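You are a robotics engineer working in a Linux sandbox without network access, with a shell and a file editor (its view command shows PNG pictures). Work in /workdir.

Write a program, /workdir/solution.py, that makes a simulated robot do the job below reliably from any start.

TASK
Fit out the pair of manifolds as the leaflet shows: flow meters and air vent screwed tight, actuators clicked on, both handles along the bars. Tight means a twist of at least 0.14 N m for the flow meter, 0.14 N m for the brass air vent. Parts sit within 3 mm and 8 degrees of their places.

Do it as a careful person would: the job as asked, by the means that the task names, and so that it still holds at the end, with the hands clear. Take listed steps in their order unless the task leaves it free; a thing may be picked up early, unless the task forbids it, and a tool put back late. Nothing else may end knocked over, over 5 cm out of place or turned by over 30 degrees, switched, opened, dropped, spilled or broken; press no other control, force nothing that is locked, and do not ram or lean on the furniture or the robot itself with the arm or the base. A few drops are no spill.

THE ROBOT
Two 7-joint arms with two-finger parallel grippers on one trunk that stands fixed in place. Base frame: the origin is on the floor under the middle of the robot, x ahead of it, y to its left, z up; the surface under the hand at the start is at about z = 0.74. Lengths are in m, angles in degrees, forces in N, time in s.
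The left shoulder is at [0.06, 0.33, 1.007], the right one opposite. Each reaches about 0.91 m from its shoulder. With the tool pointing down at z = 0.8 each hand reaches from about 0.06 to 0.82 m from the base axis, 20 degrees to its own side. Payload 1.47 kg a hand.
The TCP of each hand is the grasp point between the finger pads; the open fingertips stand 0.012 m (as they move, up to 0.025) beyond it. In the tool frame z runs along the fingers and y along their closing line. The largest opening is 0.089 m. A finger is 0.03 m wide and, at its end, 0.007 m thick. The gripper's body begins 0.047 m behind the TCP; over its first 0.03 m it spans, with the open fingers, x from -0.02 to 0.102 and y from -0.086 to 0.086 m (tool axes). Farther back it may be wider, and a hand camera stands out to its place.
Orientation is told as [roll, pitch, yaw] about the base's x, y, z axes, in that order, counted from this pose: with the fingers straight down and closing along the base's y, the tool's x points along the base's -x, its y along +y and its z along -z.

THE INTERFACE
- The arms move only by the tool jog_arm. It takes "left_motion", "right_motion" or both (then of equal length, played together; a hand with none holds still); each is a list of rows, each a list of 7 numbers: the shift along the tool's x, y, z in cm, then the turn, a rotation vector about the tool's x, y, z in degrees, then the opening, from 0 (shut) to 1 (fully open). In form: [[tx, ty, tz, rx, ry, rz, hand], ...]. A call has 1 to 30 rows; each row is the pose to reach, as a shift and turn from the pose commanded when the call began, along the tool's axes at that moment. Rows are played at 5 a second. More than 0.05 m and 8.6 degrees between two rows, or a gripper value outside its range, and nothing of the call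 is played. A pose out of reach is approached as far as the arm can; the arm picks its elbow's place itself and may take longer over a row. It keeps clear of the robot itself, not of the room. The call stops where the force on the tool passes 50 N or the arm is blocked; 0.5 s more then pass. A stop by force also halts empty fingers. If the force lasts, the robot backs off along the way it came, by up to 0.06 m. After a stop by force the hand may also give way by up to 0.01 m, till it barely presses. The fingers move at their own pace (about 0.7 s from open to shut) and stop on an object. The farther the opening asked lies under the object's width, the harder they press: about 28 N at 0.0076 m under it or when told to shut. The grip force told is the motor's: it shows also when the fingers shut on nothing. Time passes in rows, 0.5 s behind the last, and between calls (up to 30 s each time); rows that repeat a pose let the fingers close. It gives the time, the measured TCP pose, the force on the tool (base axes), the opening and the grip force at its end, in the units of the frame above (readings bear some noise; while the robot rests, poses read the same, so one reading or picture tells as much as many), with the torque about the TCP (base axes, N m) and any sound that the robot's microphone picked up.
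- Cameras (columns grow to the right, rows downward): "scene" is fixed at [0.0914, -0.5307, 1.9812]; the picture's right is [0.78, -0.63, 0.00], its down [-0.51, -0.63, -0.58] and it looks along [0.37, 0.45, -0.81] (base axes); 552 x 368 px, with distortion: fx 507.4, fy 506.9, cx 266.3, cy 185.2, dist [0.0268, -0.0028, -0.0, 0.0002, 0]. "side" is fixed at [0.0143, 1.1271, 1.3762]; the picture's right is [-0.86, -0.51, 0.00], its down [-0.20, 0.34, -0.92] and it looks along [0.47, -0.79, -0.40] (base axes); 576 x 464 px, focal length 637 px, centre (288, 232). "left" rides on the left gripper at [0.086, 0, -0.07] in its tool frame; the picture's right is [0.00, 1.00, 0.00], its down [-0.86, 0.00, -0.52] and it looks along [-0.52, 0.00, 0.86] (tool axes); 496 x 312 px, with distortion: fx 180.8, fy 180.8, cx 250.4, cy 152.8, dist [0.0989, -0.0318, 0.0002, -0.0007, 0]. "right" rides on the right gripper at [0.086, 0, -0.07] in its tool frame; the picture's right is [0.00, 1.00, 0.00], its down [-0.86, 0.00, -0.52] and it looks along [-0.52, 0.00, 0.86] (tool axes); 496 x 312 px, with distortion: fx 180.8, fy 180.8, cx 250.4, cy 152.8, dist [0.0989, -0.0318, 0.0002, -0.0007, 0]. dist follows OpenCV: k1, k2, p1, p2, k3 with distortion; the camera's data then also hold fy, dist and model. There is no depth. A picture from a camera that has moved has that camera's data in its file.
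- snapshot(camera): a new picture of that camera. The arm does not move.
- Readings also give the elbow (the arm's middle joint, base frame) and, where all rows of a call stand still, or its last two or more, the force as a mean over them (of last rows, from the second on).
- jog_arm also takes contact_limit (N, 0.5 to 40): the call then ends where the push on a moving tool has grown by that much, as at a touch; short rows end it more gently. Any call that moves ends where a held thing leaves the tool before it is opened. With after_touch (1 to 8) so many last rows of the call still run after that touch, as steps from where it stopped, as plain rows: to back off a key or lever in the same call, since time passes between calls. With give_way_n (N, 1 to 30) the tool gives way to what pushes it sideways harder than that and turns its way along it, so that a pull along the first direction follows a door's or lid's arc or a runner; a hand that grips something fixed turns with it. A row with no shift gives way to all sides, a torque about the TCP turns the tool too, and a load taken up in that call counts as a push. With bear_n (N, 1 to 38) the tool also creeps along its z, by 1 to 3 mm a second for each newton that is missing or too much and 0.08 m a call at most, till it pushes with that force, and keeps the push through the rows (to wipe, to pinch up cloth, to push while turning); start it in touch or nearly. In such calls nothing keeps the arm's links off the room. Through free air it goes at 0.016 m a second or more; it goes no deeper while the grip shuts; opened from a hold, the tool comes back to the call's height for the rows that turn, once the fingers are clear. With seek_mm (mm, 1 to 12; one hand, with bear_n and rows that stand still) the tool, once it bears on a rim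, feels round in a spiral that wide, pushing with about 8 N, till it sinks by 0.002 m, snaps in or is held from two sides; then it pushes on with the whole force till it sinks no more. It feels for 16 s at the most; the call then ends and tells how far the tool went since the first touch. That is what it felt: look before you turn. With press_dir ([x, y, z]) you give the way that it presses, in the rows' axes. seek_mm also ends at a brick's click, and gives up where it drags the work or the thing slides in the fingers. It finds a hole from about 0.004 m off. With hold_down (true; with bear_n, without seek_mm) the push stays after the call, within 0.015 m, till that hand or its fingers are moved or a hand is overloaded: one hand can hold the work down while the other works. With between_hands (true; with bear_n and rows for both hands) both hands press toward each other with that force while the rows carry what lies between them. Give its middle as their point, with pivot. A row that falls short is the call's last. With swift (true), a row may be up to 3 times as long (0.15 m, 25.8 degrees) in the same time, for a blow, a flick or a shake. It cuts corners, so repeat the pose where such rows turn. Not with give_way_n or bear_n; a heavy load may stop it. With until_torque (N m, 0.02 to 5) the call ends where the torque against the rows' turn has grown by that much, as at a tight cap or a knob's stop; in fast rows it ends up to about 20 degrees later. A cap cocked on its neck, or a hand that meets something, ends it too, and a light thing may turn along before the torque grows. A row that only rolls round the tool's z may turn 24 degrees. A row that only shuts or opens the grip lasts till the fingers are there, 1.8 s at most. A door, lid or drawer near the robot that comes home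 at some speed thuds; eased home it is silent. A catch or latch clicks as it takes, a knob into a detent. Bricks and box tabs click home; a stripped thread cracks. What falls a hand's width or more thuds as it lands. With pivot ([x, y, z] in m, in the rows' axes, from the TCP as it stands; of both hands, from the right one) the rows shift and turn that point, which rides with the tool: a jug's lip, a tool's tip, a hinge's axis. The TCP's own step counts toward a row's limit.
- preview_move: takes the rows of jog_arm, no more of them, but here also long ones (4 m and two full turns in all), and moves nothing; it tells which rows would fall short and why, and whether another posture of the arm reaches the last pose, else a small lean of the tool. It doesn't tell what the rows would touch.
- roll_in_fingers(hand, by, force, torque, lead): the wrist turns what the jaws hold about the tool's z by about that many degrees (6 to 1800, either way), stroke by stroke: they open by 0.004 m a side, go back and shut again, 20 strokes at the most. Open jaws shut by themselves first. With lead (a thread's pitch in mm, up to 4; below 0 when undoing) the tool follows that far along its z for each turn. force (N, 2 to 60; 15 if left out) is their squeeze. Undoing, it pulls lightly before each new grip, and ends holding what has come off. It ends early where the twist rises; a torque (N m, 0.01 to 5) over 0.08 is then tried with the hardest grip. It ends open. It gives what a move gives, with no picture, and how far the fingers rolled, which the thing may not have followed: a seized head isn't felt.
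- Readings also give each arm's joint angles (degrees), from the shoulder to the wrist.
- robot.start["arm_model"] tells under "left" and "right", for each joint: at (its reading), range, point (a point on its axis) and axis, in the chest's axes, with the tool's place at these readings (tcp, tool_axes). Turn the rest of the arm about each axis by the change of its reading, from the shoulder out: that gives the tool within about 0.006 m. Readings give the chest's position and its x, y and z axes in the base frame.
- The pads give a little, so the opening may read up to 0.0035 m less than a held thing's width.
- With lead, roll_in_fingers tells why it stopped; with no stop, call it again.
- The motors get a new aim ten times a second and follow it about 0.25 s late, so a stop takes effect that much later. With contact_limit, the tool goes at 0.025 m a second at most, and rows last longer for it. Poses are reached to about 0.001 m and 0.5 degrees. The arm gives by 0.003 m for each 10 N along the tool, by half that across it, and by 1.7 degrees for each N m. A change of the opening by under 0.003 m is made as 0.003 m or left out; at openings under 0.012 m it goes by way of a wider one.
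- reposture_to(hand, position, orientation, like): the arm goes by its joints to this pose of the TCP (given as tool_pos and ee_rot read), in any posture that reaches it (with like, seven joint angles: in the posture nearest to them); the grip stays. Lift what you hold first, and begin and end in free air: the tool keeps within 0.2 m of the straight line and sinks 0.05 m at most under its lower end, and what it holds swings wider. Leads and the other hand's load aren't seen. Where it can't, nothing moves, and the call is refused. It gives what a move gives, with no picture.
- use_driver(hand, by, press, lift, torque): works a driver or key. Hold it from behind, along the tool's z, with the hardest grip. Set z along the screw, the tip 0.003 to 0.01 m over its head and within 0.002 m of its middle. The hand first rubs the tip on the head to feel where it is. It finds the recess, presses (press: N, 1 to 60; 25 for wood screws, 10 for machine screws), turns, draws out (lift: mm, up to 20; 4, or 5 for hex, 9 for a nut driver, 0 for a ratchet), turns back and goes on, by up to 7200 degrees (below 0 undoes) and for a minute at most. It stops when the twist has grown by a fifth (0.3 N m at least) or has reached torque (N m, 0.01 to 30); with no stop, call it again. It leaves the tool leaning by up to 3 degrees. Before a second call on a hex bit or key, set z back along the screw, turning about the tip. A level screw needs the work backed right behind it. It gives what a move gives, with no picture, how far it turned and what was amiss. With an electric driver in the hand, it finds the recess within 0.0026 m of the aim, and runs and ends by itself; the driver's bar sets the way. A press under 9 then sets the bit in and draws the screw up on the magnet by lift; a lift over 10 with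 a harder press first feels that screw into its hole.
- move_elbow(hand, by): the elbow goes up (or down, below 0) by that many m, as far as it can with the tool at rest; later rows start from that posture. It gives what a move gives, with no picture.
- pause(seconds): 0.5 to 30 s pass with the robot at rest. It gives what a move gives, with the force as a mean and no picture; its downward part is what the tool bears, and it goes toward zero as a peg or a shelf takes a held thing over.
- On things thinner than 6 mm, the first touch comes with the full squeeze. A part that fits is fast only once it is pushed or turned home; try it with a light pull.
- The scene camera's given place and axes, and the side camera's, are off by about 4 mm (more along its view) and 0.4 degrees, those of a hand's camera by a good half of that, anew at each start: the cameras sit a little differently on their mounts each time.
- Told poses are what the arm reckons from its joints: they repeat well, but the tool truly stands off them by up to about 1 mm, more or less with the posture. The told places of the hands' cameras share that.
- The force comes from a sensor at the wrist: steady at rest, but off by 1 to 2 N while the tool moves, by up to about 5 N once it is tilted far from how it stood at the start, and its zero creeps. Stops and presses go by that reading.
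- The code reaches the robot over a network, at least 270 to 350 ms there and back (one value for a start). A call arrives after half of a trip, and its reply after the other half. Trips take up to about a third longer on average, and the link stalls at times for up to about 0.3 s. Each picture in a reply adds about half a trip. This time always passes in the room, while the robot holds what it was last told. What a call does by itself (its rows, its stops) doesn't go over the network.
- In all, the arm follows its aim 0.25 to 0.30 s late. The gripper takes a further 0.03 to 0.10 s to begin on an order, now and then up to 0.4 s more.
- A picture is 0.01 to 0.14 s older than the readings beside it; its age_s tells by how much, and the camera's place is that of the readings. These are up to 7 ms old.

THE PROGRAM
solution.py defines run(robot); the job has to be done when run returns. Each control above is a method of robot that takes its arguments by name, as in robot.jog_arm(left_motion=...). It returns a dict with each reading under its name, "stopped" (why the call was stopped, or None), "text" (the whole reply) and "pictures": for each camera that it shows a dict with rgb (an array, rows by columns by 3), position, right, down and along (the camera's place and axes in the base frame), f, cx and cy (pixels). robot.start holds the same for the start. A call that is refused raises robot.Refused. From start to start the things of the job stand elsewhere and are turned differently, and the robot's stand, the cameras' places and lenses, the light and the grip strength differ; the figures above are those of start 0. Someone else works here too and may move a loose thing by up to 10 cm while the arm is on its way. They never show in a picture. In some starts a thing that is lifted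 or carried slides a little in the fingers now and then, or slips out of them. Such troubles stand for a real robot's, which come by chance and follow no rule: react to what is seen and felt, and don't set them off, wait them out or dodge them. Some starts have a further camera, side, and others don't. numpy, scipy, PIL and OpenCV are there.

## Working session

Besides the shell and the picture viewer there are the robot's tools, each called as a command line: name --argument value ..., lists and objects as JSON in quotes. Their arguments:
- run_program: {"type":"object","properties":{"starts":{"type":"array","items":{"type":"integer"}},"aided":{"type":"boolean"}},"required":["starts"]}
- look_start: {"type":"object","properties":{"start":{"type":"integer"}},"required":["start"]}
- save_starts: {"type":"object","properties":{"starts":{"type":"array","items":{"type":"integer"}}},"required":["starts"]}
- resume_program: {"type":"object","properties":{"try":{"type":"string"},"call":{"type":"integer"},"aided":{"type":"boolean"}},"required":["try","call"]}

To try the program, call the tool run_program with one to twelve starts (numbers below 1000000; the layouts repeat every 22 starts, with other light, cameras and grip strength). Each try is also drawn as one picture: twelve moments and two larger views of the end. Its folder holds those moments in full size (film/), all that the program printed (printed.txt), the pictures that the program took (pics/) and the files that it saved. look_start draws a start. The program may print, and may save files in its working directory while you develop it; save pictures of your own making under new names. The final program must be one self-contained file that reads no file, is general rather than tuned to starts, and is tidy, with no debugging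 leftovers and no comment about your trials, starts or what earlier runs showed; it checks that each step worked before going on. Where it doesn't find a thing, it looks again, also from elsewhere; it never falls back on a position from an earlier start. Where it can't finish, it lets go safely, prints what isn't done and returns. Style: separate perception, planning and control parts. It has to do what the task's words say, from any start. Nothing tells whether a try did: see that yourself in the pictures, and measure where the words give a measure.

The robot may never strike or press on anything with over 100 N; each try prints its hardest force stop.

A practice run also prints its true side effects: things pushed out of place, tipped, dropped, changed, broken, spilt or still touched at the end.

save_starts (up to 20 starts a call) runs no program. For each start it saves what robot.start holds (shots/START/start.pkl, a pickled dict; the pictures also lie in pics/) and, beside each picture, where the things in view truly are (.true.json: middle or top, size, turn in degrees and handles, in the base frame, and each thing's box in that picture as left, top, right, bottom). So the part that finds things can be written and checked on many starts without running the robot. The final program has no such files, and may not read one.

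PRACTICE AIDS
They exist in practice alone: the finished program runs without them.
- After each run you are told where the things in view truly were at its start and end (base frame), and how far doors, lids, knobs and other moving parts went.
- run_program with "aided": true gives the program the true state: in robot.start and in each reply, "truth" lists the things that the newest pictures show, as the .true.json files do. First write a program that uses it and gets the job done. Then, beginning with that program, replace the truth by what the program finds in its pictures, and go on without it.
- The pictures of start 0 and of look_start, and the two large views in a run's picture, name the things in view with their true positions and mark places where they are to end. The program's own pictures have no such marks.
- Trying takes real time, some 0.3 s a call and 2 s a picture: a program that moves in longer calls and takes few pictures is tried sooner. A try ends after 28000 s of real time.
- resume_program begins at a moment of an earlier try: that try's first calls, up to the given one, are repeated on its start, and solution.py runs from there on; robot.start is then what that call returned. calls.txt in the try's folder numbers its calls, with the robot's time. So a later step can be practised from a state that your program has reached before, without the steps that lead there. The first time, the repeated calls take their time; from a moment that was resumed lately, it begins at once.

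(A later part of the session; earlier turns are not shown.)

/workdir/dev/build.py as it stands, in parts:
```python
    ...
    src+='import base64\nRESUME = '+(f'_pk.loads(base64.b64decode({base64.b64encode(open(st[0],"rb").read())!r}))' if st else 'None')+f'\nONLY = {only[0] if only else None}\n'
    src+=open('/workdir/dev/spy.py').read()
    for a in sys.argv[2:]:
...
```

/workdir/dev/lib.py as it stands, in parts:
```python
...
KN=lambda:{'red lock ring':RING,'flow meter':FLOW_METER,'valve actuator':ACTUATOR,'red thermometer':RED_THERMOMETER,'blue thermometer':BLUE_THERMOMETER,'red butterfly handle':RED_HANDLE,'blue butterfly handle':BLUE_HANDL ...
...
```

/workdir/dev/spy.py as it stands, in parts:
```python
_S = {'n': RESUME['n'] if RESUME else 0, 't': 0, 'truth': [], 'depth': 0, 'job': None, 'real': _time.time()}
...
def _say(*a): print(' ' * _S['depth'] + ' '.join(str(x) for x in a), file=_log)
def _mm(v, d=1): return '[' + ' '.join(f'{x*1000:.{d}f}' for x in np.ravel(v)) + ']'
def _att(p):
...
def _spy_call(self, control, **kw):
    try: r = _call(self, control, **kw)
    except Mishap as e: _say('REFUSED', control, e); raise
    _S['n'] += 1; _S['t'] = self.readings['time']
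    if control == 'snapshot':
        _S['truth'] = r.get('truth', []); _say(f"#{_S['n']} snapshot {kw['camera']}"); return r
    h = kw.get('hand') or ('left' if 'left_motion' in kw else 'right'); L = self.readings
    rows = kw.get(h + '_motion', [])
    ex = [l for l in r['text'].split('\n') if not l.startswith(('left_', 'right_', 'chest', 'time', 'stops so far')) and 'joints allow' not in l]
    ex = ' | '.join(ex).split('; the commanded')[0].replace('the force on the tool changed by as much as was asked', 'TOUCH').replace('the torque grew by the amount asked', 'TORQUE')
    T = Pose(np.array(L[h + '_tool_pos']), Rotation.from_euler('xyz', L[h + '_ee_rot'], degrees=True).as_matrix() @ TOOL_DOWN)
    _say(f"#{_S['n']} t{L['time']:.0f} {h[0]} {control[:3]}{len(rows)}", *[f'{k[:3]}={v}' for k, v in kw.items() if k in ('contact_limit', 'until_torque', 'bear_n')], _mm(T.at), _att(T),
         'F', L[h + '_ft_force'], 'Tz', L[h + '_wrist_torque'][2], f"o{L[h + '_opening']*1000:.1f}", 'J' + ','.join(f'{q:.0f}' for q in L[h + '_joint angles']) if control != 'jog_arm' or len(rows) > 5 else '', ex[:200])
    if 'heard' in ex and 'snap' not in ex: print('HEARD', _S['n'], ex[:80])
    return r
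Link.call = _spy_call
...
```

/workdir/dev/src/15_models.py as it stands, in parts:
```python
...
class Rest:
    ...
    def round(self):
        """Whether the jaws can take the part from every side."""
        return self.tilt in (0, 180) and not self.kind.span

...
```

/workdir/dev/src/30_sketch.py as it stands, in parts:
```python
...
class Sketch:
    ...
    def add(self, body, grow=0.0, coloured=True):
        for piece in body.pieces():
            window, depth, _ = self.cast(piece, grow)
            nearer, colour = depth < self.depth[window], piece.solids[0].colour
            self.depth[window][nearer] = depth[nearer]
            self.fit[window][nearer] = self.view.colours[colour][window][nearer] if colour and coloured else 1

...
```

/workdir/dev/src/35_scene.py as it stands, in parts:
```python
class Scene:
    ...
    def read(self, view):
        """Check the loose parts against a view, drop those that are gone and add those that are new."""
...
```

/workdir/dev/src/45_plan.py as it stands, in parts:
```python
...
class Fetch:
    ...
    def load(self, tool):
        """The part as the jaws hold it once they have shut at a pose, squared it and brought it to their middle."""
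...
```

run_program --starts '[22,25,28,31,33,35,37,41]' --aided true

```text
start 22: the program ran to its end; ended at 2125 s after 791 calls; force stops 0; side effects: hm actuator3 on the floor; picture: runs/025_start22/film.png
truly, at the start (base frame, m): red lock ring middle [0.703, 0.276, 0.747], turned -96.0 degrees; red lock ring middle [0.731, 0.348, 0.747], turned -91.0 degrees; red lock ring middle [0.781, 0.209, 0.747], turned -95.0 degrees; red lock ring middle [0.906, 0.318, 0.747], turned -67.0 degrees; red thermometer middle [0.667, -0.339, 0.764], turned -96.0 degrees; red butterfly handle middle [0.542, 0.448, 0.752], turned -39.0 degrees; blue thermometer middle [0.674, -0.269, 0.764], turned -96.0 degrees; blue butterfly handle middle [0.724, 0.44, 0.752], turned 9.0 degrees; flow meter middle [0.54, -0.254, 0.785], turned -96.0 degrees; valve actuator middle [0.471, 0.195, 0.766], turned -103.0 degrees; flow meter middle [0.605, -0.261, 0.785], turned -81.0 degrees; valve actuator middle [0.561, 0.33, 0.766], turned -62.0 degrees; flow meter middle [0.532, -0.324, 0.785], turned -66.0 degrees; valve actuator middle [0.633, 0.261, 0.766], turned -73.0 degrees; flow meter middle [0.597, -0.331, 0.785], turned -51.0 degrees; valve actuator middle [0.668, 0.368, 0.766], turned -113.0 degrees
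truly, at the end (base frame, m): red lock ring middle [0.706, 0.115, 0.863], turned 47.0 degrees; red lock ring middle [0.705, -0.004, 0.863], turned 150.0 degrees; red lock ring middle [0.781, 0.209, 0.747], turned -95.0 degrees; red lock ring middle [0.906, 0.318, 0.747], turned -67.0 degrees; red thermometer middle [0.705, -0.124, 0.848], turned -89.0 degrees; red butterfly handle middle [0.705, 0.186, 0.86], turned -91.0 degrees; blue thermometer middle [0.679, -0.231, 0.761], turned -54.0 degrees; blue butterfly handle middle [0.61, 0.351, 0.75], turned -88.0 degrees; flow meter middle [0.705, 0.115, 0.87], turned 112.0 degrees; valve actuator middle [0.605, -0.065, 0.849], turned -119.0 degrees; flow meter middle [0.623, -0.184, 0.768], turned 68.0 degrees; valve actuator middle [0.43, 0.474, 0.761], turned 35.0 degrees; flow meter middle [0.533, -0.324, 0.785], turned -66.0 degrees; valve actuator middle [0.605, 0.115, 0.849], turned -117.0 degrees; flow meter middle [0.705, -0.005, 0.87], turned 179.0 degrees; valve actuator middle [0.711, 0.684, 0.021], turned 10.0 degrees
HEARD 43 heard: thud
Trouble: the flow meter slipped out of the fingers
Trouble: the fingers have no proper hold of the flow meter
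Trouble: the flow meter slipped out of the fingers
HEARD 217 heard: thud
Trouble: the air vent slipped out of the fingers
Trouble: the fingers have no proper hold of the air vent
Trouble: the air vent is not between the fingers
Trouble: the right hand met something on its way
Trouble: the air vent is not between the fingers
Trouble: the air vent is not between the fingers
Trouble: the fingers have no proper hold of the air vent
Trouble: the air vent is not between the fingers
HEARD 319 heard: thud
Trouble: the lock ring slipped out of the fingers
HEARD 356 heard: thud
Trouble: the lock ring slipped out of the fingers
HEARD 388 heard: thud
Trouble: the actuator slipped out of the fingers
HEARD 433 heard: thud
Trouble: the actuator slipped out of the fingers
HEARD 435 heard: thud
Trouble: the actuator slipped out of the fingers
Trouble: the right arm does not reach its goal
Trouble: the right arm does not reach its goal
HEARD 565 heard: thud
Trouble: the blue thermometer slipped out of the fingers
Trouble: the right hand met something on its way
Trouble: the right hand met something on its way
Trouble: the right hand met something on its way
Trouble: the right hand met something on its way
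Trouble: the right hand met something on its way
HEARD 625 heard: thud
Trouble: the red thermometer slipped out of the fingers
Trouble: the red thermometer is not between the fingers
Trouble: the red thermometer is not between the fingers
Trouble: the right hand met something on its way
HEARD 684 heard: thud
Trouble: the blue handle slipped out of the fingers
Trouble: the blue handle is not between the fingers
Trouble: the blue handle is not between the fingers
Trouble: the blue handle is not between the fingers
Trouble: the blue handle is not between the fingers
Trouble: the blue handle is not between the fingers
Trouble: the blue handle is not between the fingers
HEARD 763 heard: thud
Trouble: the red handle slipped out of the fingers
Not done: air vent, blue thermometer, blue handle
calls 791 sim 2125 s real 2702 s cpu 905 s

start 25: the program ran to its end; ended at 2882 s after 1389 calls; force stops 0; side effects: none; picture: runs/025_start25/film.png
truly, at the start (base frame, m): red lock ring middle [0.702, 0.297, 0.747], turned -68.0 degrees; red lock ring middle [0.727, 0.386, 0.747], turned -93.0 degrees; red lock ring middle [0.807, 0.293, 0.747], turned -73.0 degrees; red lock ring middle [0.882, 0.276, 0.747], turned -88.0 degrees; red thermometer middle [0.665, -0.321, 0.764], turned -88.0 degrees; red butterfly handle middle [0.538, 0.385, 0.752], turned -41.0 degrees; blue thermometer middle [0.663, -0.251, 0.764], turned -88.0 degrees; blue butterfly handle middle [0.675, 0.474, 0.752], turned -3.0 degrees; flow meter middle [0.528, -0.255, 0.785], turned -88.0 degrees; valve actuator middle [0.527, 0.228, 0.766], turned -89.0 degrees; flow meter middle [0.593, -0.253, 0.785], turned -73.0 degrees; valve actuator middle [0.544, 0.297,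 0.766], turned -79.0 degrees; flow meter middle [0.53, -0.325, 0.785], turned -58.0 degrees; valve actuator middle [0.629, 0.29, 0.766], turned -104.0 degrees; flow meter middle [0.595, -0.323, 0.785], turned -43.0 degrees; valve actuator middle [0.647, 0.373, 0.766], turned -82.0 degrees
truly, at the end (base frame, m): red lock ring middle [0.705, 0.115, 0.863], turned -84.0 degrees; red lock ring middle [0.705, -0.004, 0.863], turned -152.0 degrees; red lock ring middle [0.807, 0.293, 0.747], turned -73.0 degrees; red lock ring middle [0.882, 0.276, 0.747], turned -88.0 degrees; red thermometer middle [0.704, -0.125, 0.848], turned -79.0 degrees; red butterfly handle middle [0.705, 0.185, 0.86], turned -90.0 degrees; blue thermometer middle [0.661, -0.21, 0.767], turned -58.0 degrees; blue butterfly handle middle [0.605, 0.185, 0.835], turned -90.0 degrees; flow meter middle [0.536, -0.157, 0.753], turned 61.0 degrees; valve actuator middle [0.491, 0.289, 0.761], turned -150.0 degrees; flow meter middle [0.705, -0.005, 0.87], turned 150.0 degrees; valve actuator middle [0.605, 0.115, 0.849], turned -123.0 degrees; flow meter middle [0.565, -0.427, 0.753], turned -63.0 degrees; valve actuator middle [0.605, -0.065, 0.849], turned -134.0 degrees; flow meter middle [0.705, 0.115, 0.87], turned -160.0 degrees; valve actuator middle [0.627, 0.407, 0.766], turned -109.0 degrees
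Trouble: the flow meter slipped out of the fingers
Trouble: the flow meter slipped out of the fingers
Trouble: the air vent slipped out of the fingers
Trouble: no air vent is to be seen
Trouble: no air vent is to be seen
Trouble: no air vent is to be seen
Trouble: no air vent is to be seen
Trouble: no air vent is to be seen
Trouble: no air vent is to be seen
Trouble: no air vent is to be seen
HEARD 1077 heard: thud
Trouble: the lock ring slipped out of the fingers
HEARD 1112 heard: thud
Trouble: the lock ring slipped out of the fingers
Trouble: the actuator slipped out of the fingers
HEARD 1192 heard: thud
Trouble: the actuator slipped out of the fingers
Trouble: the blue thermometer is not between the fingers
HEARD 1244 heard: thud
Trouble: the blue thermometer slipped out of the fingers
Trouble: there is no way to take the blue thermometer
Trouble: there is no way to take the blue thermometer
Trouble: there is no way to take the blue thermometer
Trouble: there is no way to take the blue thermometer
Trouble: there is no way to take the blue thermometer
Trouble: there is no way to take the blue thermometer
HEARD 1269 heard: thud
Trouble: the red thermometer slipped out of the fingers
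HEARD 1309 heard: thud
Trouble: the blue handle slipped out of the fingers
HEARD 1344 heard: thud
Trouble: the red handle slipped out of the fingers
Not done: air vent, blue thermometer
calls 1389 sim 2882 s real 2827 s cpu 587 s

start 28: the program ran to its end; ended at 1993 s after 930 calls; force stops 0; side effects: none; picture: runs/025_start28/film.png
truly, at the start (base frame, m): red lock ring middle [0.686, 0.28, 0.747], turned -116.0 degrees; red lock ring middle [0.603, 0.301, 0.747], turned -77.0 degrees; red lock ring middle [0.734, 0.363, 0.747], turned -55.0 degrees; red lock ring middle [0.898, 0.332, 0.747], turned -117.0 degrees; red thermometer middle [0.638, -0.358, 0.764], turned -61.0 degrees; red butterfly handle middle [0.518, 0.353, 0.752], turned -7.0 degrees; blue thermometer middle [0.603, -0.297, 0.764], turned -61.0 degrees; blue butterfly handle middle [0.712, 0.455, 0.752], turned 7.0 degrees; flow meter middle [0.486, -0.364, 0.785], turned -61.0 degrees; valve actuator middle [0.538, 0.298, 0.766], turned -83.0 degrees; flow meter middle [0.542, -0.332, 0.785], turned -46.0 degrees; valve actuator middle [0.46, 0.28, 0.766], turned -85.0 degrees; flow meter middle [0.52, -0.425, 0.785], turned -31.0 degrees; valve actuator middle [0.777, 0.172, 0.766], turned -91.0 degrees; flow meter middle [0.577, -0.393, 0.785], turned -16.0 degrees; valve actuator middle [0.594, 0.376, 0.766], turned -82.0 degrees
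truly, at the end (base frame, m): red lock ring middle [0.705, 0.116, 0.863], turned -86.0 degrees; red lock ring middle [0.614, 0.271, 0.747], turned 91.0 degrees; red lock ring middle [0.705, -0.004, 0.863], turned -90.0 degrees; red lock ring middle [0.898, 0.332, 0.747], turned -117.0 degrees; red thermometer middle [0.705, -0.125, 0.848], turned 146.0 degrees; red butterfly handle middle [0.539, 0.351, 0.75], turned 93.0 degrees; blue thermometer middle [0.605, -0.125, 0.823], turned -85.0 degrees; blue butterfly handle middle [0.605, 0.186, 0.835], turned -90.0 degrees; flow meter middle [0.503, -0.338, 0.798], turned -50.0 degrees; valve actuator middle [0.522, 0.212, 0.761], turned -10.0 degrees; flow meter middle [0.548, -0.317, 0.798], turned -41.0 degrees; valve actuator middle [0.605, 0.115, 0.849], turned -100.0 degrees; flow meter middle [0.705, -0.005, 0.87], turned -150.0 degrees; valve actuator middle [0.777, 0.172, 0.766], turned -91.0 degrees; flow meter middle [0.705, 0.115, 0.87], turned -174.0 degrees; valve actuator middle [0.605, -0.065, 0.849], turned -112.0 degrees
Trouble: the flow meter slipped out of the fingers
Trouble: the fingers have no proper hold of the flow meter
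HEARD 144 heard: thud
Trouble: the flow meter slipped out of the fingers
Trouble: the fingers have no proper hold of the flow meter
Trouble: the right hand met something on its way
HEARD 245 heard: thud
Trouble: the air vent slipped out of the fingers
HEARD 327 heard: thud
Trouble: the lock ring slipped out of the fingers
HEARD 362 heard: thud
Trouble: the lock ring slipped out of the fingers
Trouble: the actuator slipped out of the fingers
HEARD 437 heard: thud
Trouble: the actuator slipped out of the fingers
Trouble: the blue thermometer slipped out of the fingers
HEARD 512 heard: thud
Trouble: the red thermometer slipped out of the fingers
Trouble: the red thermometer is not between the fingers
Trouble: the red thermometer is not between the fingers
Trouble: the red thermometer is not between the fingers
Trouble: the red thermometer does not go in
Trouble: the red thermometer does not go in
Trouble: the red thermometer has shifted in the fingers
Trouble: the red thermometer is not seen where it was held
HEARD 719 heard: thud
Trouble: the blue handle slipped out of the fingers
Trouble: the blue handle does not go in
HEARD 807 heard: thud
Trouble: the red handle slipped out of the fingers
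Trouble: the red handle is not between the fingers
Trouble: the red handle is not between the fingers
Trouble: the red handle is not between the fingers
Trouble: the red handle does not go in
Trouble: the red handle is not between the fingers
Trouble: there is no free way
Trouble: there is no free way
Not done: red handle
calls 930 sim 1993 s real 1974 s cpu 178 s

start 31: the program ran to its end; ended at 2349 s after 847 calls; force stops 0; side effects: none; picture: runs/025_start31/film.png
truly, at the start (base frame, m): red lock ring middle [0.729, 0.281, 0.747], turned -116.0 degrees; red lock ring middle [0.67, 0.263, 0.747], turned -89.0 degrees; red lock ring middle [0.89, 0.283, 0.747], turned -86.0 degrees; red lock ring middle [0.883, 0.343, 0.747], turned -104.0 degrees; red thermometer middle [0.701, -0.347, 0.764], turned -63.0 degrees; red butterfly handle middle [0.655, 0.439, 0.752], turned 27.0 degrees; blue thermometer middle [0.67, -0.284, 0.764], turned -63.0 degrees; blue butterfly handle middle [0.844, 0.418, 0.752], turned 23.0 degrees; flow meter middle [0.549, -0.345, 0.785], turned -63.0 degrees; valve actuator middle [0.499, 0.315, 0.766], turned -96.0 degrees; flow meter middle [0.607, -0.315, 0.785], turned -48.0 degrees; valve actuator middle [0.564, 0.349, 0.766], turned -87.0 degrees; flow meter middle [0.581, -0.407, 0.785], turned -33.0 degrees; valve actuator middle [0.773, 0.185, 0.766], turned -65.0 degrees; flow meter middle [0.639, -0.378, 0.785], turned -18.0 degrees; valve actuator middle [0.572, 0.255, 0.766], turned -75.0 degrees
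truly, at the end (base frame, m): red lock ring middle [0.705, 0.115, 0.863], turned -51.0 degrees; red lock ring middle [0.663, 0.262, 0.747], turned -87.0 degrees; red lock ring middle [0.89, 0.283, 0.747], turned -86.0 degrees; red lock ring middle [0.705, -0.004, 0.863], turned -134.0 degrees; red thermometer middle [0.702, -0.333, 0.778], turned -62.0 degrees; red butterfly handle middle [0.561, 0.346, 0.75], turned -178.0 degrees; blue thermometer middle [0.62, -0.543, 0.761], turned 69.0 degrees; blue butterfly handle middle [0.605, 0.186, 0.835], turned -90.0 degrees; flow meter middle [0.705, -0.005, 0.87], turned 171.0 degrees; valve actuator middle [0.638, 0.4, 0.766], turned -97.0 degrees; flow meter middle [0.607, -0.316, 0.785], turned -48.0 degrees; valve actuator middle [0.605, -0.065, 0.849], turned -118.0 degrees; flow meter middle [0.705, 0.115, 0.87], turned 169.0 degrees; valve actuator middle [0.773, 0.185, 0.766], turned -65.0 degrees; flow meter middle [0.638, -0.361, 0.798], turned -7.0 degrees; valve actuator middle [0.605, 0.115, 0.849], turned -42.0 degrees
HEARD 45 heard: thud
Trouble: the flow meter slipped out of the fingers
Trouble: the fingers have no proper hold of the flow meter
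HEARD 143 heard: thud
Trouble: the flow meter slipped out of the fingers
Trouble: the air vent slipped out of the fingers
Trouble: the air vent is not between the fingers
Trouble: the air vent is not between the fingers
Trouble: the air vent is not between the fingers
Trouble: the air vent is not between the fingers
Trouble: the air vent is not between the fingers
Trouble: the air vent is not between the fingers
Trouble: the fingers have no proper hold of the air vent
HEARD 329 heard: thud
Trouble: the lock ring slipped out of the fingers
HEARD 363 heard: thud
Trouble: the lock ring slipped out of the fingers
HEARD 401 heard: thud
Trouble: the actuator slipped out of the fingers
HEARD 447 heard: thud
Trouble: the actuator slipped out of the fingers
HEARD 496 heard: thud
Trouble: the blue thermometer slipped out of the fingers
Trouble: the right hand met something on its way
Trouble: there is no way to take the blue thermometer
Trouble: the right hand met something on its way
Trouble: the right hand met something on its way
Trouble: there is no free way
Trouble: there is no free way
HEARD 600 heard: thud
Trouble: the red thermometer slipped out of the fingers
Trouble: the red thermometer is not between the fingers
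Trouble: the red thermometer is not between the fingers
Trouble: the red thermometer is not between the fingers
Trouble: the red thermometer is not between the fingers
Trouble: the red thermometer is not between the fingers
Trouble: the red thermometer is not between the fingers
Trouble: the red thermometer is not between the fingers
HEARD 676 heard: thud
Trouble: the blue handle slipped out of the fingers
Trouble: the red handle slipped out of the fingers
Trouble: the red handle is not between the fingers
Trouble: the red handle is not between the fingers
Trouble: the red handle is not between the fingers
Trouble: the red handle is not between the fingers
Trouble: the red handle is not between the fingers
Trouble: the red handle is not between the fingers
Not done: air vent, blue thermometer, red thermometer, red handle
calls 847 sim 2349 s real 3687 s cpu 1731 s

start 33: the program ran to its end; ended at 1482 s after 702 calls; force stops 0; side effects: none; picture: runs/025_start33/film.png
truly, at the start (base frame, m): red lock ring middle [0.736, 0.252, 0.747], turned -61.0 degrees; red lock ring middle [0.741, 0.338, 0.747], turned -99.0 degrees; red lock ring middle [0.878, 0.285, 0.747], turned -108.0 degrees; red lock ring middle [0.807, 0.368, 0.747], turned -105.0 degrees; red thermometer middle [0.61, -0.367, 0.764], turned -119.0 degrees; red butterfly handle middle [0.657, 0.422, 0.752], turned 13.0 degrees; blue thermometer middle [0.644, -0.306, 0.764], turned -119.0 degrees; blue butterfly handle middle [0.747, 0.47, 0.752], turned -20.0 degrees; flow meter middle [0.527, -0.24, 0.785], turned -119.0 degrees; valve actuator middle [0.589, 0.29, 0.766], turned -61.0 degrees; flow meter middle [0.583, -0.271, 0.785], turned -104.0 degrees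; valve actuator middle [0.534, 0.389, 0.766], turned -113.0 degrees; flow meter middle [0.492, -0.301, 0.785], turned -89.0 degrees; valve actuator middle [0.667, 0.258, 0.766], turned -83.0 degrees; flow meter middle [0.549, -0.332, 0.785], turned -74.0 degrees; valve actuator middle [0.656, 0.335, 0.766], turned -80.0 degrees
truly, at the end (base frame, m): red lock ring middle [0.736, 0.252, 0.747], turned -61.0 degrees; red lock ring middle [0.745, 0.275, 0.756], turned -180.0 degrees; red lock ring middle [0.705, 0.116, 0.863], turned -123.0 degrees; red lock ring middle [0.705, -0.004, 0.863], turned -135.0 degrees; red thermometer middle [0.705, -0.124, 0.848], turned -84.0 degrees; red butterfly handle middle [0.773, 0.186, 0.75], turned -78.0 degrees; blue thermometer middle [0.605, -0.125, 0.823], turned -87.0 degrees; blue butterfly handle middle [0.605, 0.186, 0.835], turned -90.0 degrees; flow meter middle [0.705, -0.005, 0.87], turned 78.0 degrees; valve actuator middle [0.605, -0.065, 0.849], turned -92.0 degrees; flow meter middle [0.583, -0.271, 0.785], turned -104.0 degrees; valve actuator middle [0.605, 0.115, 0.849], turned -149.0 degrees; flow meter middle [0.705, 0.115, 0.87], turned 151.0 degrees; valve actuator middle [0.667, 0.258, 0.766], turned -83.0 degrees; flow meter middle [0.556, -0.314, 0.798], turned -82.0 degrees; valve actuator middle [0.614, 0.388, 0.761], turned 167.0 degrees
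HEARD 43 heard: thud
Trouble: the flow meter slipped out of the fingers
Trouble: the flow meter is not between the fingers
Trouble: the flow meter slipped out of the fingers
Trouble: the flow meter 3 does not go in
HEARD 252 heard: thud
Trouble: the air vent slipped out of the fingers
HEARD 336 heard: thud
Trouble: the lock ring slipped out of the fingers
HEARD 368 heard: thud
Trouble: the lock ring slipped out of the fingers
HEARD 412 heard: thud
Trouble: the actuator slipped out of the fingers
HEARD 456 heard: thud
Trouble: the actuator slipped out of the fingers
HEARD 501 heard: thud
Trouble: the blue thermometer slipped out of the fingers
HEARD 533 heard: thud
Trouble: the red thermometer slipped out of the fingers
HEARD 588 heard: thud
Trouble: the blue handle slipped out of the fingers
HEARD 648 heard: thud
Trouble: the red handle slipped out of the fingers
HEARD 680 heard: thud
Trouble: the red handle slipped out of the fingers
Trouble: there is no way to take the red handle
Trouble: there is no way to take the red handle
Trouble: there is no way to take the red handle
Trouble: there is no way to take the red handle
Trouble: there is no way to take the red handle
Trouble: there is no way to take the red handle
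Not done: red handle
calls 702 sim 1481 s real 1452 s cpu 173 s

start 35: the program ran to its end; ended at 1262 s after 642 calls; force stops 0; side effects: none; picture: runs/025_start35/film.png
truly, at the start (base frame, m): red lock ring middle [0.728, 0.346, 0.747], turned -99.0 degrees; red lock ring middle [0.646, 0.486, 0.747], turned -120.0 degrees; red lock ring middle [0.786, 0.445, 0.747], turned -79.0 degrees; red lock ring middle [0.721, 0.441, 0.747], turned -88.0 degrees; red thermometer middle [0.617, -0.23, 0.764], turned -89.0 degrees; red butterfly handle middle [0.599, 0.592, 0.752], turned -39.0 degrees; blue thermometer middle [0.616, -0.16, 0.764], turned -89.0 degrees; blue butterfly handle middle [0.724, 0.612, 0.752], turned 35.0 degrees; flow meter middle [0.481, -0.161, 0.785], turned -89.0 degrees; valve actuator middle [0.491, 0.379, 0.766], turned -60.0 degrees; flow meter middle [0.546, -0.161, 0.785], turned -74.0 degrees; valve actuator middle [0.539, 0.454, 0.766], turned -120.0 degrees; flow meter middle [0.482, -0.231, 0.785], turned -59.0 degrees; valve actuator middle [0.612, 0.411, 0.766], turned -75.0 degrees; flow meter middle [0.547, -0.231, 0.785], turned -44.0 degrees; valve actuator middle [0.515, 0.554, 0.766], turned -72.0 degrees
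truly, at the end (base frame, m): red lock ring middle [0.728, 0.346, 0.747], turned -99.0 degrees; red lock ring middle [0.675, 0.574, 0.757], turned -89.0 degrees; red lock ring middle [0.655, 0.265, 0.863], turned 18.0 degrees; red lock ring middle [0.655, 0.145, 0.863], turned -83.0 degrees; red thermometer middle [0.655, 0.025, 0.848], turned -89.0 degrees; red butterfly handle middle [0.655, 0.335, 0.86], turned 90.0 degrees; blue thermometer middle [0.555, 0.025, 0.823], turned -90.0 degrees; blue butterfly handle middle [0.555, 0.335, 0.835], turned 90.0 degrees; flow meter middle [0.497, -0.054, 0.753], turned 90.0 degrees; valve actuator middle [0.555, 0.085, 0.849], turned -93.0 degrees; flow meter middle [0.655, 0.265, 0.87], turned 165.0 degrees; valve actuator middle [0.507, 0.486, 0.761], turned -168.0 degrees; flow meter middle [0.482, -0.231, 0.785], turned -58.0 degrees; valve actuator middle [0.635, 0.507, 0.761], turned 118.0 degrees; flow meter middle [0.655, 0.145, 0.87], turned 130.0 degrees; valve actuator middle [0.555, 0.265, 0.849], turned -5.0 degrees
HEARD 46 heard: thud
Trouble: the flow meter slipped out of the fingers
Trouble: the flow meter has shifted in the fingers
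Trouble: there is no room to put the flow meter down
Trouble: there is no room to put the flow meter down
HEARD 147 heard: thud
Trouble: the flow meter slipped out of the fingers
Trouble: the air vent slipped out of the fingers
HEARD 316 heard: thud
Trouble: the lock ring slipped out of the fingers
HEARD 351 heard: thud
Trouble: the lock ring slipped out of the fingers
Trouble: the actuator slipped out of the fingers
Trouble: the actuator is not seen where it was held
Trouble: the actuator is not seen where it was held
Trouble: the actuator slipped out of the fingers
HEARD 514 heard: thud
Trouble: the blue thermometer slipped out of the fingers
HEARD 546 heard: thud
Trouble: the red thermometer slipped out of the fingers
HEARD 585 heard: thud
Trouble: the blue handle slipped out of the fingers
HEARD 619 heard: thud
Trouble: the red handle slipped out of the fingers
All parts are fitted.
calls 642 sim 1261 s real 1186 s cpu 103 s

start 37: the program ran to its end; ended at 1653 s after 759 calls; force stops 0; side effects: none; picture: runs/025_start37/film.png
truly, at the start (base frame, m): red lock ring middle [0.778, 0.23, 0.747], turned -81.0 degrees; red lock ring middle [0.857, 0.296, 0.747], turned -125.0 degrees; red lock ring middle [0.734, 0.363, 0.747], turned -73.0 degrees; red lock ring middle [0.851, 0.373, 0.747], turned -96.0 degrees; red thermometer middle [0.659, -0.389, 0.764], turned -106.0 degrees; red butterfly handle middle [0.509, 0.428, 0.752], turned -15.0 degrees; blue thermometer middle [0.678, -0.322, 0.764], turned -106.0 degrees; blue butterfly handle middle [0.706, 0.45, 0.752], turned -26.0 degrees; flow meter middle [0.549, -0.285, 0.785], turned -106.0 degrees; valve actuator middle [0.473, 0.185, 0.766], turned -101.0 degrees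; flow meter middle [0.611, -0.303, 0.785], turned -91.0 degrees; valve actuator middle [0.52, 0.255, 0.766], turned -69.0 degrees; flow meter middle [0.529, -0.352, 0.785], turned -76.0 degrees; valve actuator middle [0.671, 0.296, 0.766], turned -92.0 degrees; flow meter middle [0.592, -0.37, 0.785], turned -61.0 degrees; valve actuator middle [0.581, 0.379, 0.766], turned -92.0 degrees
truly, at the end (base frame, m): red lock ring middle [0.778, 0.23, 0.747], turned -81.0 degrees; red lock ring middle [0.705, 0.115, 0.863], turned -13.0 degrees; red lock ring middle [0.746, 0.28, 0.757], turned 86.0 degrees; red lock ring middle [0.705, -0.005, 0.863], turned -126.0 degrees; red thermometer middle [0.705, -0.125, 0.848], turned -88.0 degrees; red butterfly handle middle [0.705, 0.185, 0.86], turned -90.0 degrees; blue thermometer middle [0.608, -0.473, 0.752], turned 144.0 degrees; blue butterfly handle middle [0.605, 0.186, 0.835], turned -90.0 degrees; flow meter middle [0.705, 0.115, 0.87], turned -176.0 degrees; valve actuator middle [0.418, 0.09, 0.761], turned -26.0 degrees; flow meter middle [0.614, -0.288, 0.798], turned -92.0 degrees; valve actuator middle [0.567, 0.305, 0.761], turned -21.0 degrees; flow meter middle [0.56, -0.274, 0.777], turned 7.0 degrees; valve actuator middle [0.605, 0.115, 0.849], turned -93.0 degrees; flow meter middle [0.705, -0.005, 0.87], turned 165.0 degrees; valve actuator middle [0.605, -0.065, 0.849], turned -122.0 degrees
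Trouble: the flow meter slipped out of the fingers
Trouble: the fingers have no proper hold of the flow meter
Trouble: the flow meter slipped out of the fingers
Trouble: the air vent slipped out of the fingers
HEARD 307 heard: thud
Trouble: the lock ring slipped out of the fingers
HEARD 339 heard: thud
Trouble: the lock ring slipped out of the fingers
Trouble: the lock ring is not between the fingers
HEARD 381 heard: thud
Trouble: the actuator slipped out of the fingers
HEARD 427 heard: thud
Trouble: the actuator slipped out of the fingers
HEARD 475 heard: thud
Trouble: the blue thermometer slipped out of the fingers
Trouble: the blue thermometer is not between the fingers
Trouble: the blue thermometer is not between the fingers
Trouble: the blue thermometer is not between the fingers
Trouble: the blue thermometer is not between the fingers
Trouble: the blue thermometer does not go in
Trouble: the blue thermometer does not go in
Trouble: the blue thermometer does not go in
HEARD 667 heard: thud
Trouble: the red thermometer slipped out of the fingers
HEARD 703 heard: thud
Trouble: the blue handle slipped out of the fingers
HEARD 738 heard: thud
Trouble: the red handle slipped out of the fingers
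Not done: blue thermometer
calls 759 sim 1653 s real 1638 s cpu 136 s

start 41: the program ran to its end; ended at 1685 s after 754 calls; force stops 0; side effects: none; picture: runs/025_start41/film.png
truly, at the start (base frame, m): red lock ring middle [0.727, 0.296, 0.747], turned -88.0 degrees; red lock ring middle [0.738, 0.366, 0.747], turned -93.0 degrees; red lock ring middle [0.681, 0.362, 0.747], turned -99.0 degrees; red lock ring middle [0.88, 0.295, 0.747], turned -115.0 degrees; red thermometer middle [0.596, -0.33, 0.764], turned -104.0 degrees; red butterfly handle middle [0.543, 0.459, 0.752], turned -32.0 degrees; blue thermometer middle [0.613, -0.262, 0.764], turned -104.0 degrees; blue butterfly handle middle [0.863, 0.43, 0.752], turned -6.0 degrees; flow meter middle [0.482, -0.228, 0.785], turned -104.0 degrees; valve actuator middle [0.58, 0.255, 0.766], turned -84.0 degrees; flow meter middle [0.545, -0.244, 0.785], turned -89.0 degrees; valve actuator middle [0.475, 0.343, 0.766], turned -125.0 degrees; flow meter middle [0.465, -0.296, 0.785], turned -74.0 degrees; valve actuator middle [0.659, 0.282, 0.766], turned -60.0 degrees; flow meter middle [0.528, -0.312, 0.785], turned -59.0 degrees; valve actuator middle [0.597, 0.375, 0.766], turned -109.0 degrees
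truly, at the end (base frame, m): red lock ring middle [0.728, 0.256, 0.747], turned -92.0 degrees; red lock ring middle [0.706, -0.005, 0.863], turned -122.0 degrees; red lock ring middle [0.705, 0.115, 0.863], turned -54.0 degrees; red lock ring middle [0.88, 0.295, 0.747], turned -115.0 degrees; red thermometer middle [0.705, -0.125, 0.848], turned -89.0 degrees; red butterfly handle middle [0.705, 0.185, 0.86], turned 90.0 degrees; blue thermometer middle [0.661, -0.17, 0.767], turned 84.0 degrees; blue butterfly handle middle [0.605, 0.185, 0.835], turned -90.0 degrees; flow meter middle [0.475, -0.248, 0.776], turned -24.0 degrees; valve actuator middle [0.605, 0.115, 0.849], turned -40.0 degrees; flow meter middle [0.705, 0.115, 0.87], turned 141.0 degrees; valve actuator middle [0.527, 0.298, 0.761], turned -93.0 degrees; flow meter middle [0.705, -0.005, 0.87], turned 60.0 degrees; valve actuator middle [0.605, -0.065, 0.849], turned -91.0 degrees; flow meter middle [0.496, -0.419, 0.753], turned -27.0 degrees; valve actuator middle [0.606, 0.465, 0.761], turned 171.0 degrees
Trouble: the flow meter slipped out of the fingers
Trouble: the flow meter slipped out of the fingers
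Trouble: the fingers have no proper hold of the flow meter
Trouble: the flow meter 3 does not go in
Trouble: the air vent slipped out of the fingers
Trouble: the air vent slipped out of the fingers
Trouble: there is no way to take the air vent
HEARD 444 heard: thud
Trouble: the lock ring slipped out of the fingers
HEARD 478 heard: thud
Trouble: the lock ring slipped out of the fingers
HEARD 512 heard: thud
Trouble: the actuator slipped out of the fingers
Trouble: the actuator slipped out of the fingers
Trouble: the blue thermometer slipped out of the fingers
Trouble: the blue thermometer slipped out of the fingers
Trouble: there is no way to take the blue thermometer
Trouble: there is no way to take the blue thermometer
Trouble: there is no way to take the blue thermometer
Trouble: there is no way to take the blue thermometer
Trouble: there is no way to take the blue thermometer
Trouble: there is no way to take the blue thermometer
HEARD 658 heard: thud
Trouble: the red thermometer slipped out of the fingers
HEARD 699 heard: thud
Trouble: the blue handle slipped out of the fingers
HEARD 732 heard: thud
Trouble: the red handle slipped out of the fingers
Not done: blue thermometer
calls 754 sim 1685 s real 1736 s cpu 237 s
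```

```bash
cd /workdir && python - <<'E'
s=open('dev/spy.py').read()
s=s.replace("    if 'heard' in ex and 'snap' not in ex: print('HEARD', _S['n'], ex[:80])\n","")
s=s.replace("def _mm(v, d=1)","_print = print\ndef print(*a):\n    if str(a[0]).startswith(('Trouble', 'A look')): _say('PRINT', *a)\n    else: _print(*a)\ndef _mm(v, d=1)")
open('dev/spy.py','w').write(s)
E
cat > /tmp/d1.py <<'E'
exec(open('/workdir/dev/lib.py').read())
import re
K=KN(); D=[]
for run in sorted(glob.glob('/workdir/runs/025*')):
    run=run.split('/')[-1]; seen=set(); line=[]
    with open(f'/workdir/runs/{run}/rec.pkl','rb') as f:
        recs=[]
        while True:
            try: recs.append(pickle.load(f))
            except EOFError: break
    for name,n,args,res,T in recs:
        if name!='update': continue
        for t in T:
            if t['name'] in K and t['tilt']>4 and t['tilt']!=180 or t['name'] in K and t['tilt']==180 and 'ring' not in t['name']:
                key=(t['name'],tuple(np.round(np.array(t['centre'])/0.02)),round(t['tilt']/10))
                if key not in seen: seen.add(key); line.append(f"{t['name'].split()[-1][:3]}#{n}:{t['tilt']}@{t['foot_top_z'][0]*1000-740:.0f}")
    print(run[-2:],' '.join(line))
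E
OMP_NUM_THREADS=1 python /tmp/d1.py; grep -h "\* update" runs/025*/log.txt | sed 's/.*(\([0-9.]*\)s)/\1/' | sort -n | awk '{a[NR]=$1; s+=$1} END{print "update cpu",NR,a[int(NR/2)],a[int(NR*0.9)],a[NR],s}';  grep -h "\* fetch" runs/025*/log.txt | sed 's/.*(\([0-9.]*\)s)/\1/' | sort -n | awk '{a[NR]=$1; s+=$1} END{print "fetch cpu",NR,a[int(NR/2)],a[int(NR*0.9)],a[NR],s}'
```

```text
22 met#138:93@12 act#389:91@-9 act#434:140@-654 act#437:91@-749 the#566:19@-2 the#651:41@7 han#685:123@-5 han#702:123@-5 han#764:90@0
25 met#46:93@-3 met#136:93@-9 act#1144:91@-8 act#1193:91@-10 the#1245:40@-1 the#1270:41@11 act#1345:91@-8
28 act#395:91@-8 the#591:41@-15 the#677:90@-9 han#720:123@-5 han#808:123@-5 han#853:123@-5 han#898:90@0
31 act#448:25@-3 the#497:150@-3 the#547:180@0 the#569:90@-7 han#677:90@0 han#699:90@0 han#767:123@-5 han#845:123@-5
33 rin#369:145@-3 act#413:91@-3 the#534:41@7 han#589:90@0 han#649:123@-5 han#684:90@0
35 met#47:93@-3 rin#317:90@-5 act#390:91@-4 act#416:91@-9 rin#462:90@-4 act#462:91@-6 rin#465:90@-6 act#465:91@-8 act#620:91@-1
37 met#145:93@15 rin#308:90@-4 act#382:91@-7 act#428:91@-5 the#564:41@-15 rin#704:90@-3 rin#706:90@-3 act#739:91@-9
41 met#44:90@20 met#171:93@-3 act#513:91@-9 act#557:91@-5 the#603:55@4 the#633:41@-3
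update cpu 976 1.0 3.9 11.4 1649.9
fetch cpu 546 0.4 2.2 212.9 2114.9
```

```bash
cd /workdir && python dev/brief.py 025 | sed 's/ !seat the [a-z ]* slipped out of the fingers SEARCH/ DROP/g; s/ SEARCH//g; s/take the [a-z ]* is not between the fingers/NB/g; s/take the fingers have no proper hold of the [a-z]* *[a-z]*/NH/g; s/take the [a-z]* hand met something on its way/MET/g; s/seat the [a-z ]*[0-9]* does not go in/NOIN/g' | sed -E 's/\| [a-z0-9]+#[0-9]+ [rl][-0-9.]+b?\. DROP //g'
```

```text
## 025_start22 | fm1#44 l20. !NH | fm1#55 l20. -1.1~ | fm3#138 r20. -0.2~ | av#218 r0. !NH | av#232 r0. !NB | av#243 r0. r0 !MET | av#253 r0STAGE r0. !NB | av#271 r0. !NB | av#283 r0. !NH | av#297 r0. !NB | lr3#320 l10. 18.6w 0.4 | lr1#342 l0 l-5 DROP | lr1#357 l10. 0.1 | a44#389 l0. -0.1 c27 | a11#474 l0. !take the actuator slipped out of the fingers | a11#497 l0. -0.2 c26 | bt#528 r0. !take the right arm does not reach its goal | bt#542 r0. !take the right arm does not reach its goal | bt#566 r55STAGE r50STAGE !MET | bt#576 r50STAGE r45STAGE !MET | bt#585 r50STAGE. !MET | bt#594 r50STAGE. !MET | bt#603 r50STAGE r45STAGE !MET | rt#626 r0. !NB | rt#635 r-20T39. !NB | rt#643 r0. !MET | rt#651 r-20T39. -1.2 | bh#685 l35T90STAGE. SETDOWN | bh#702 l-25T90. !NB | bh#710 l-25T90. !NB | bh#718 l-25T90. !NB | bh#726 l-25T90. !NB | bh#734 l-25T90. !NB | bh#742 l-25T90. !NB | rh#764 l55T90. 11.2w 11.5s 0.5
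## 025_start25 | fm1#50 r30. 1.5~ | fm3#136 r20. 3.0w -0.1~ | av#261 | av#374 | av#490 | av#607 | av#723 | av#837 | av#950 | lr3#1081 l20. 0.3 | lr1#1113 l10. -0.0 | a44#1147 l0. c32 | a11#1193 l0. -0.1 c22 | bt#1223 r0. !NB | bt#1245 NOWAY | bt#1248 NOWAY | bt#1250 NOWAY | bt#1252 NOWAY | bt#1254 NOWAY | bt#1256 NOWAY | rt#1270 r0 r0T39 11.5w 11.9s -0.2 | bh#1310 l0. 9.4w 9.0s 0.1 | rh#1345 l-25T90STAGE. SETDOWN | rh#1364 l0. 9.5w 9.3s -0.1
## 025_start28 | fm1#49 r30. -0.1~ | fm3#118 r20. !NH | fm3#145 r20. !NH | fm3#157 r20. !MET | fm3#165 r20. 0.3~ | av#246 r0. 0.1~ | lr3#328 l20. 0.3 | lr1#363 l10. 0.2 | a44#395 l0. 0.0 c17 | a11#438 l0. -0.1 c26 | bt#483 r0. 0.6 | rt#513 r0. !NB | rt#521 r0. !NB | rt#529 r-20T39. !NB | rt#537 r40T39. 7.7wS 6.8^ 7.4wS 6.7^ 7.4wS 6.6^ !NOIN SETDOWN | rt#591 r0. 14.0wS 11.7^ 15.0wS 10.9^ 15.5wS 11.5^ !NOIN SETDOWN | rt#643 r0. 14.2wS !work_in the red thermometer has shifted in the fingers !seat the red thermometer has shifted in the fingers SETDOWN | rt#677 r55T90. 11.0w 11.1s -0.3 | bh#723 l-25T90. 14.4w 13.8s 5.4^ 12.0w 11.5s 5.5^ 11.7w 10.1s 4.5^ !NOIN SETDOWN | bh#770 l0. 9.7w 9.5s 0.0 | rh#811 l-10T90STAGE. !NB | rh#819 l-10T90STAGE. !NB | rh#827 l-10T90STAGE. !NB | rh#835 l10T90STAGE. SETDOWN | rh#853 l55T90. 14.7w 13.9s 5.6^ 14.6w 14.1s 5.8^ 14.4w 13.4s 5.9^ !NOIN SETDOWN | rh#898 l0. !NB | rh#908 l-10T90STAGE. SETDOWN !set_down there is no free way SETDOWN !set_down there is no free way
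## 025_start31 | fm1#46 r30. !NH | fm1#58 r30. -0.4~ | fm3#144 r20. -0.2~ | av#231 r0. !NB | av#239 r0. !NB | av#250 r0. !NB | av#261 r0. !NB | av#269 r0 r0. !NB | av#287 r0. !NB | av#295 r0 r0. !NH | lr3#330 l40. 0.1 | lr1#350 l0 l-5 DROP | lr1#364 l-5. 18.8ws -0.0 | a44#402 l0. -0.1 c31 | a11#451 l0. 2.5 c32 | bt#497 r-25T180STAGE. !MET | bt#506 NOWAY | bt#509 r-25T180STAGE. !MET | bt#519 r-25T180STAGE. !MET | bt#529 r35T180STAGE. SETDOWN | bt#547 r-25T180STAGE. SETDOWN | bt#569 r0T90STAGE. SETDOWN !set_down there is no free way SETDOWN !set_down there is no free way | rt#601 r-10T39 r0T39 !NB | rt#609 r0. !NB | rt#617 r0. !NB | rt#626 r0. !NB | rt#635 r0. !NB | rt#643 r0. !NB | rt#652 r10 r0 !NB | bh#677 l15T90STAGE. SETDOWN | bh#699 l0T90STAGE. SETDOWN | bh#717 l0. 9.2ws -0.2 | rh#770 l0T90STAGE. !NB | rh#778 l0T90STAGE. !NB | rh#786 l10 l0T90STAGE !NB | rh#800 l0T90STAGE. !NB | rh#808 l0. !NB | rh#818 l0T90STAGE. !NB | rh#829 l0T90STAGE. SETDOWN
## 025_start33 | fm1#44 l20 l10. !NB | fm1#54 l20 l10 l20 4.0w 1.1~ | fm3#142 r20. !NOIN SETDOWN | fm3#173 r20. 1.0~ | av#253 r0. 4.2w 3.2s -0.1~ | lr3#337 l20. 0.3 | lr1#369 l20 l45b l50b 7.3 5.3w -1.6 | a44#413 l0. -0.2 c17 | a11#457 l0. -0.5 c26 | bt#502 r0. 0.4 | rt#534 r20T39STAGE. SETDOWN | rt#552 r0. -0.1 | bh#589 l50T90STAGE. SETDOWN | bh#611 l0. 9.7w 9.6s -0.3 | rh#649 l55T90. 14.4w 13.6s 4.8^ 13.4w 11.1S 2.1 DROP | rh#688 NOWAY | rh#690 NOWAY | rh#692 NOWAY | rh#694 NOWAY | rh#696 NOWAY | rh#698 NOWAY
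## 025_start35 | fm1#47 l0. 0.1~ | fm3#115 l10. !take the flow meter has shifted in the fingers SETDOWN !set_down there is no room to put the flow meter down SETDOWN !set_down there is no room to put the flow meter down | fm3#148 l20. 4.3w 1.7~ | av#233 r0. 2.9w -0.3~ | lr3#317 l0. -0.1 | lr1#352 l30b. 18.5w 18.2s 0.0 | a44#390 l0. 22.4 !seat the actuator is not seen where it was held SETDOWN | a44#416 l0. 1.4 c34 | a11#465 l-20T90. 7.2w 2.5 c35 | bt#515 r0. 0.4 | rt#547 r10. 12.8w 12.4s 0.6 | bh#586 l10. 9.6w 0.4 | rh#620 l0. 9.0w 0.0
## 025_start37 | fm1#46 r30. !NH | fm1#57 r30. 6.3w 1.9~ | fm3#145 r20. -0.1~ | av#227 r0. 0.4~ | lr3#308 l30. 0.3 | lr1#343 l40. !NB | lr1#351 l20. 0.2 | a44#382 l0. -0.7 c30 | a11#428 l0. 5.9w -0.2 c32 | bt#476 r0. !NB | bt#485 r0 r0T39 !NB | bt#493 r0. !NB | bt#501 r20T39 r-20T39 !NB | bt#514 r30T39 r40T39 7.2wS 6.2^ 7.0wS 5.9^ 6.9wS 5.8^ !NOIN SETDOWN | bt#564 r0. 14.1wS 14.3^ 14.2wS 14.0^ 14.1wS 13.7^ !NOIN SETDOWN | bt#610 r0. 13.8 7.0wS 7.1^ 7.4wS 6.7^ 6.9w 7.0S 7.3^ !NOIN SETDOWN | rt#668 r0. 0.4 | bh#704 l0. 9.6w 9.5s 0.0 | rh#739 l0. -0.4
## 025_start41 | fm1#44 l20. 0.2~ | fm3#126 r20. !NH | fm3#138 r20. !NOIN SETDOWN | fm3#210 r20. 3.8w 3.1S -0.2~ | av#301 r0. -1.3 DROP | av#329 NOWAY | av#332 r40T90 r0T90STAGE SETDOWN | av#354 r40T90. 3.5w 3.2S -0.5~ | lr3#429 l20. l20 DROP | lr3#445 l20. 18.2w 0.2 | lr1#479 l10. -0.0 | a44#513 l0. 2.2 c22 | a11#557 l0. -0.4 c25 | bt#603 r0. 9.4wS 9.5^ 9.2 0.5 DROP | bt#633 NOWAY | bt#637 NOWAY | bt#639 NOWAY | bt#641 NOWAY | bt#643 NOWAY | bt#645 NOWAY | rt#659 r0. 12.9w 12.7s 0.8 | bh#700 l30. 9.1w 0.3 | rh#733 l0. 0.1
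```

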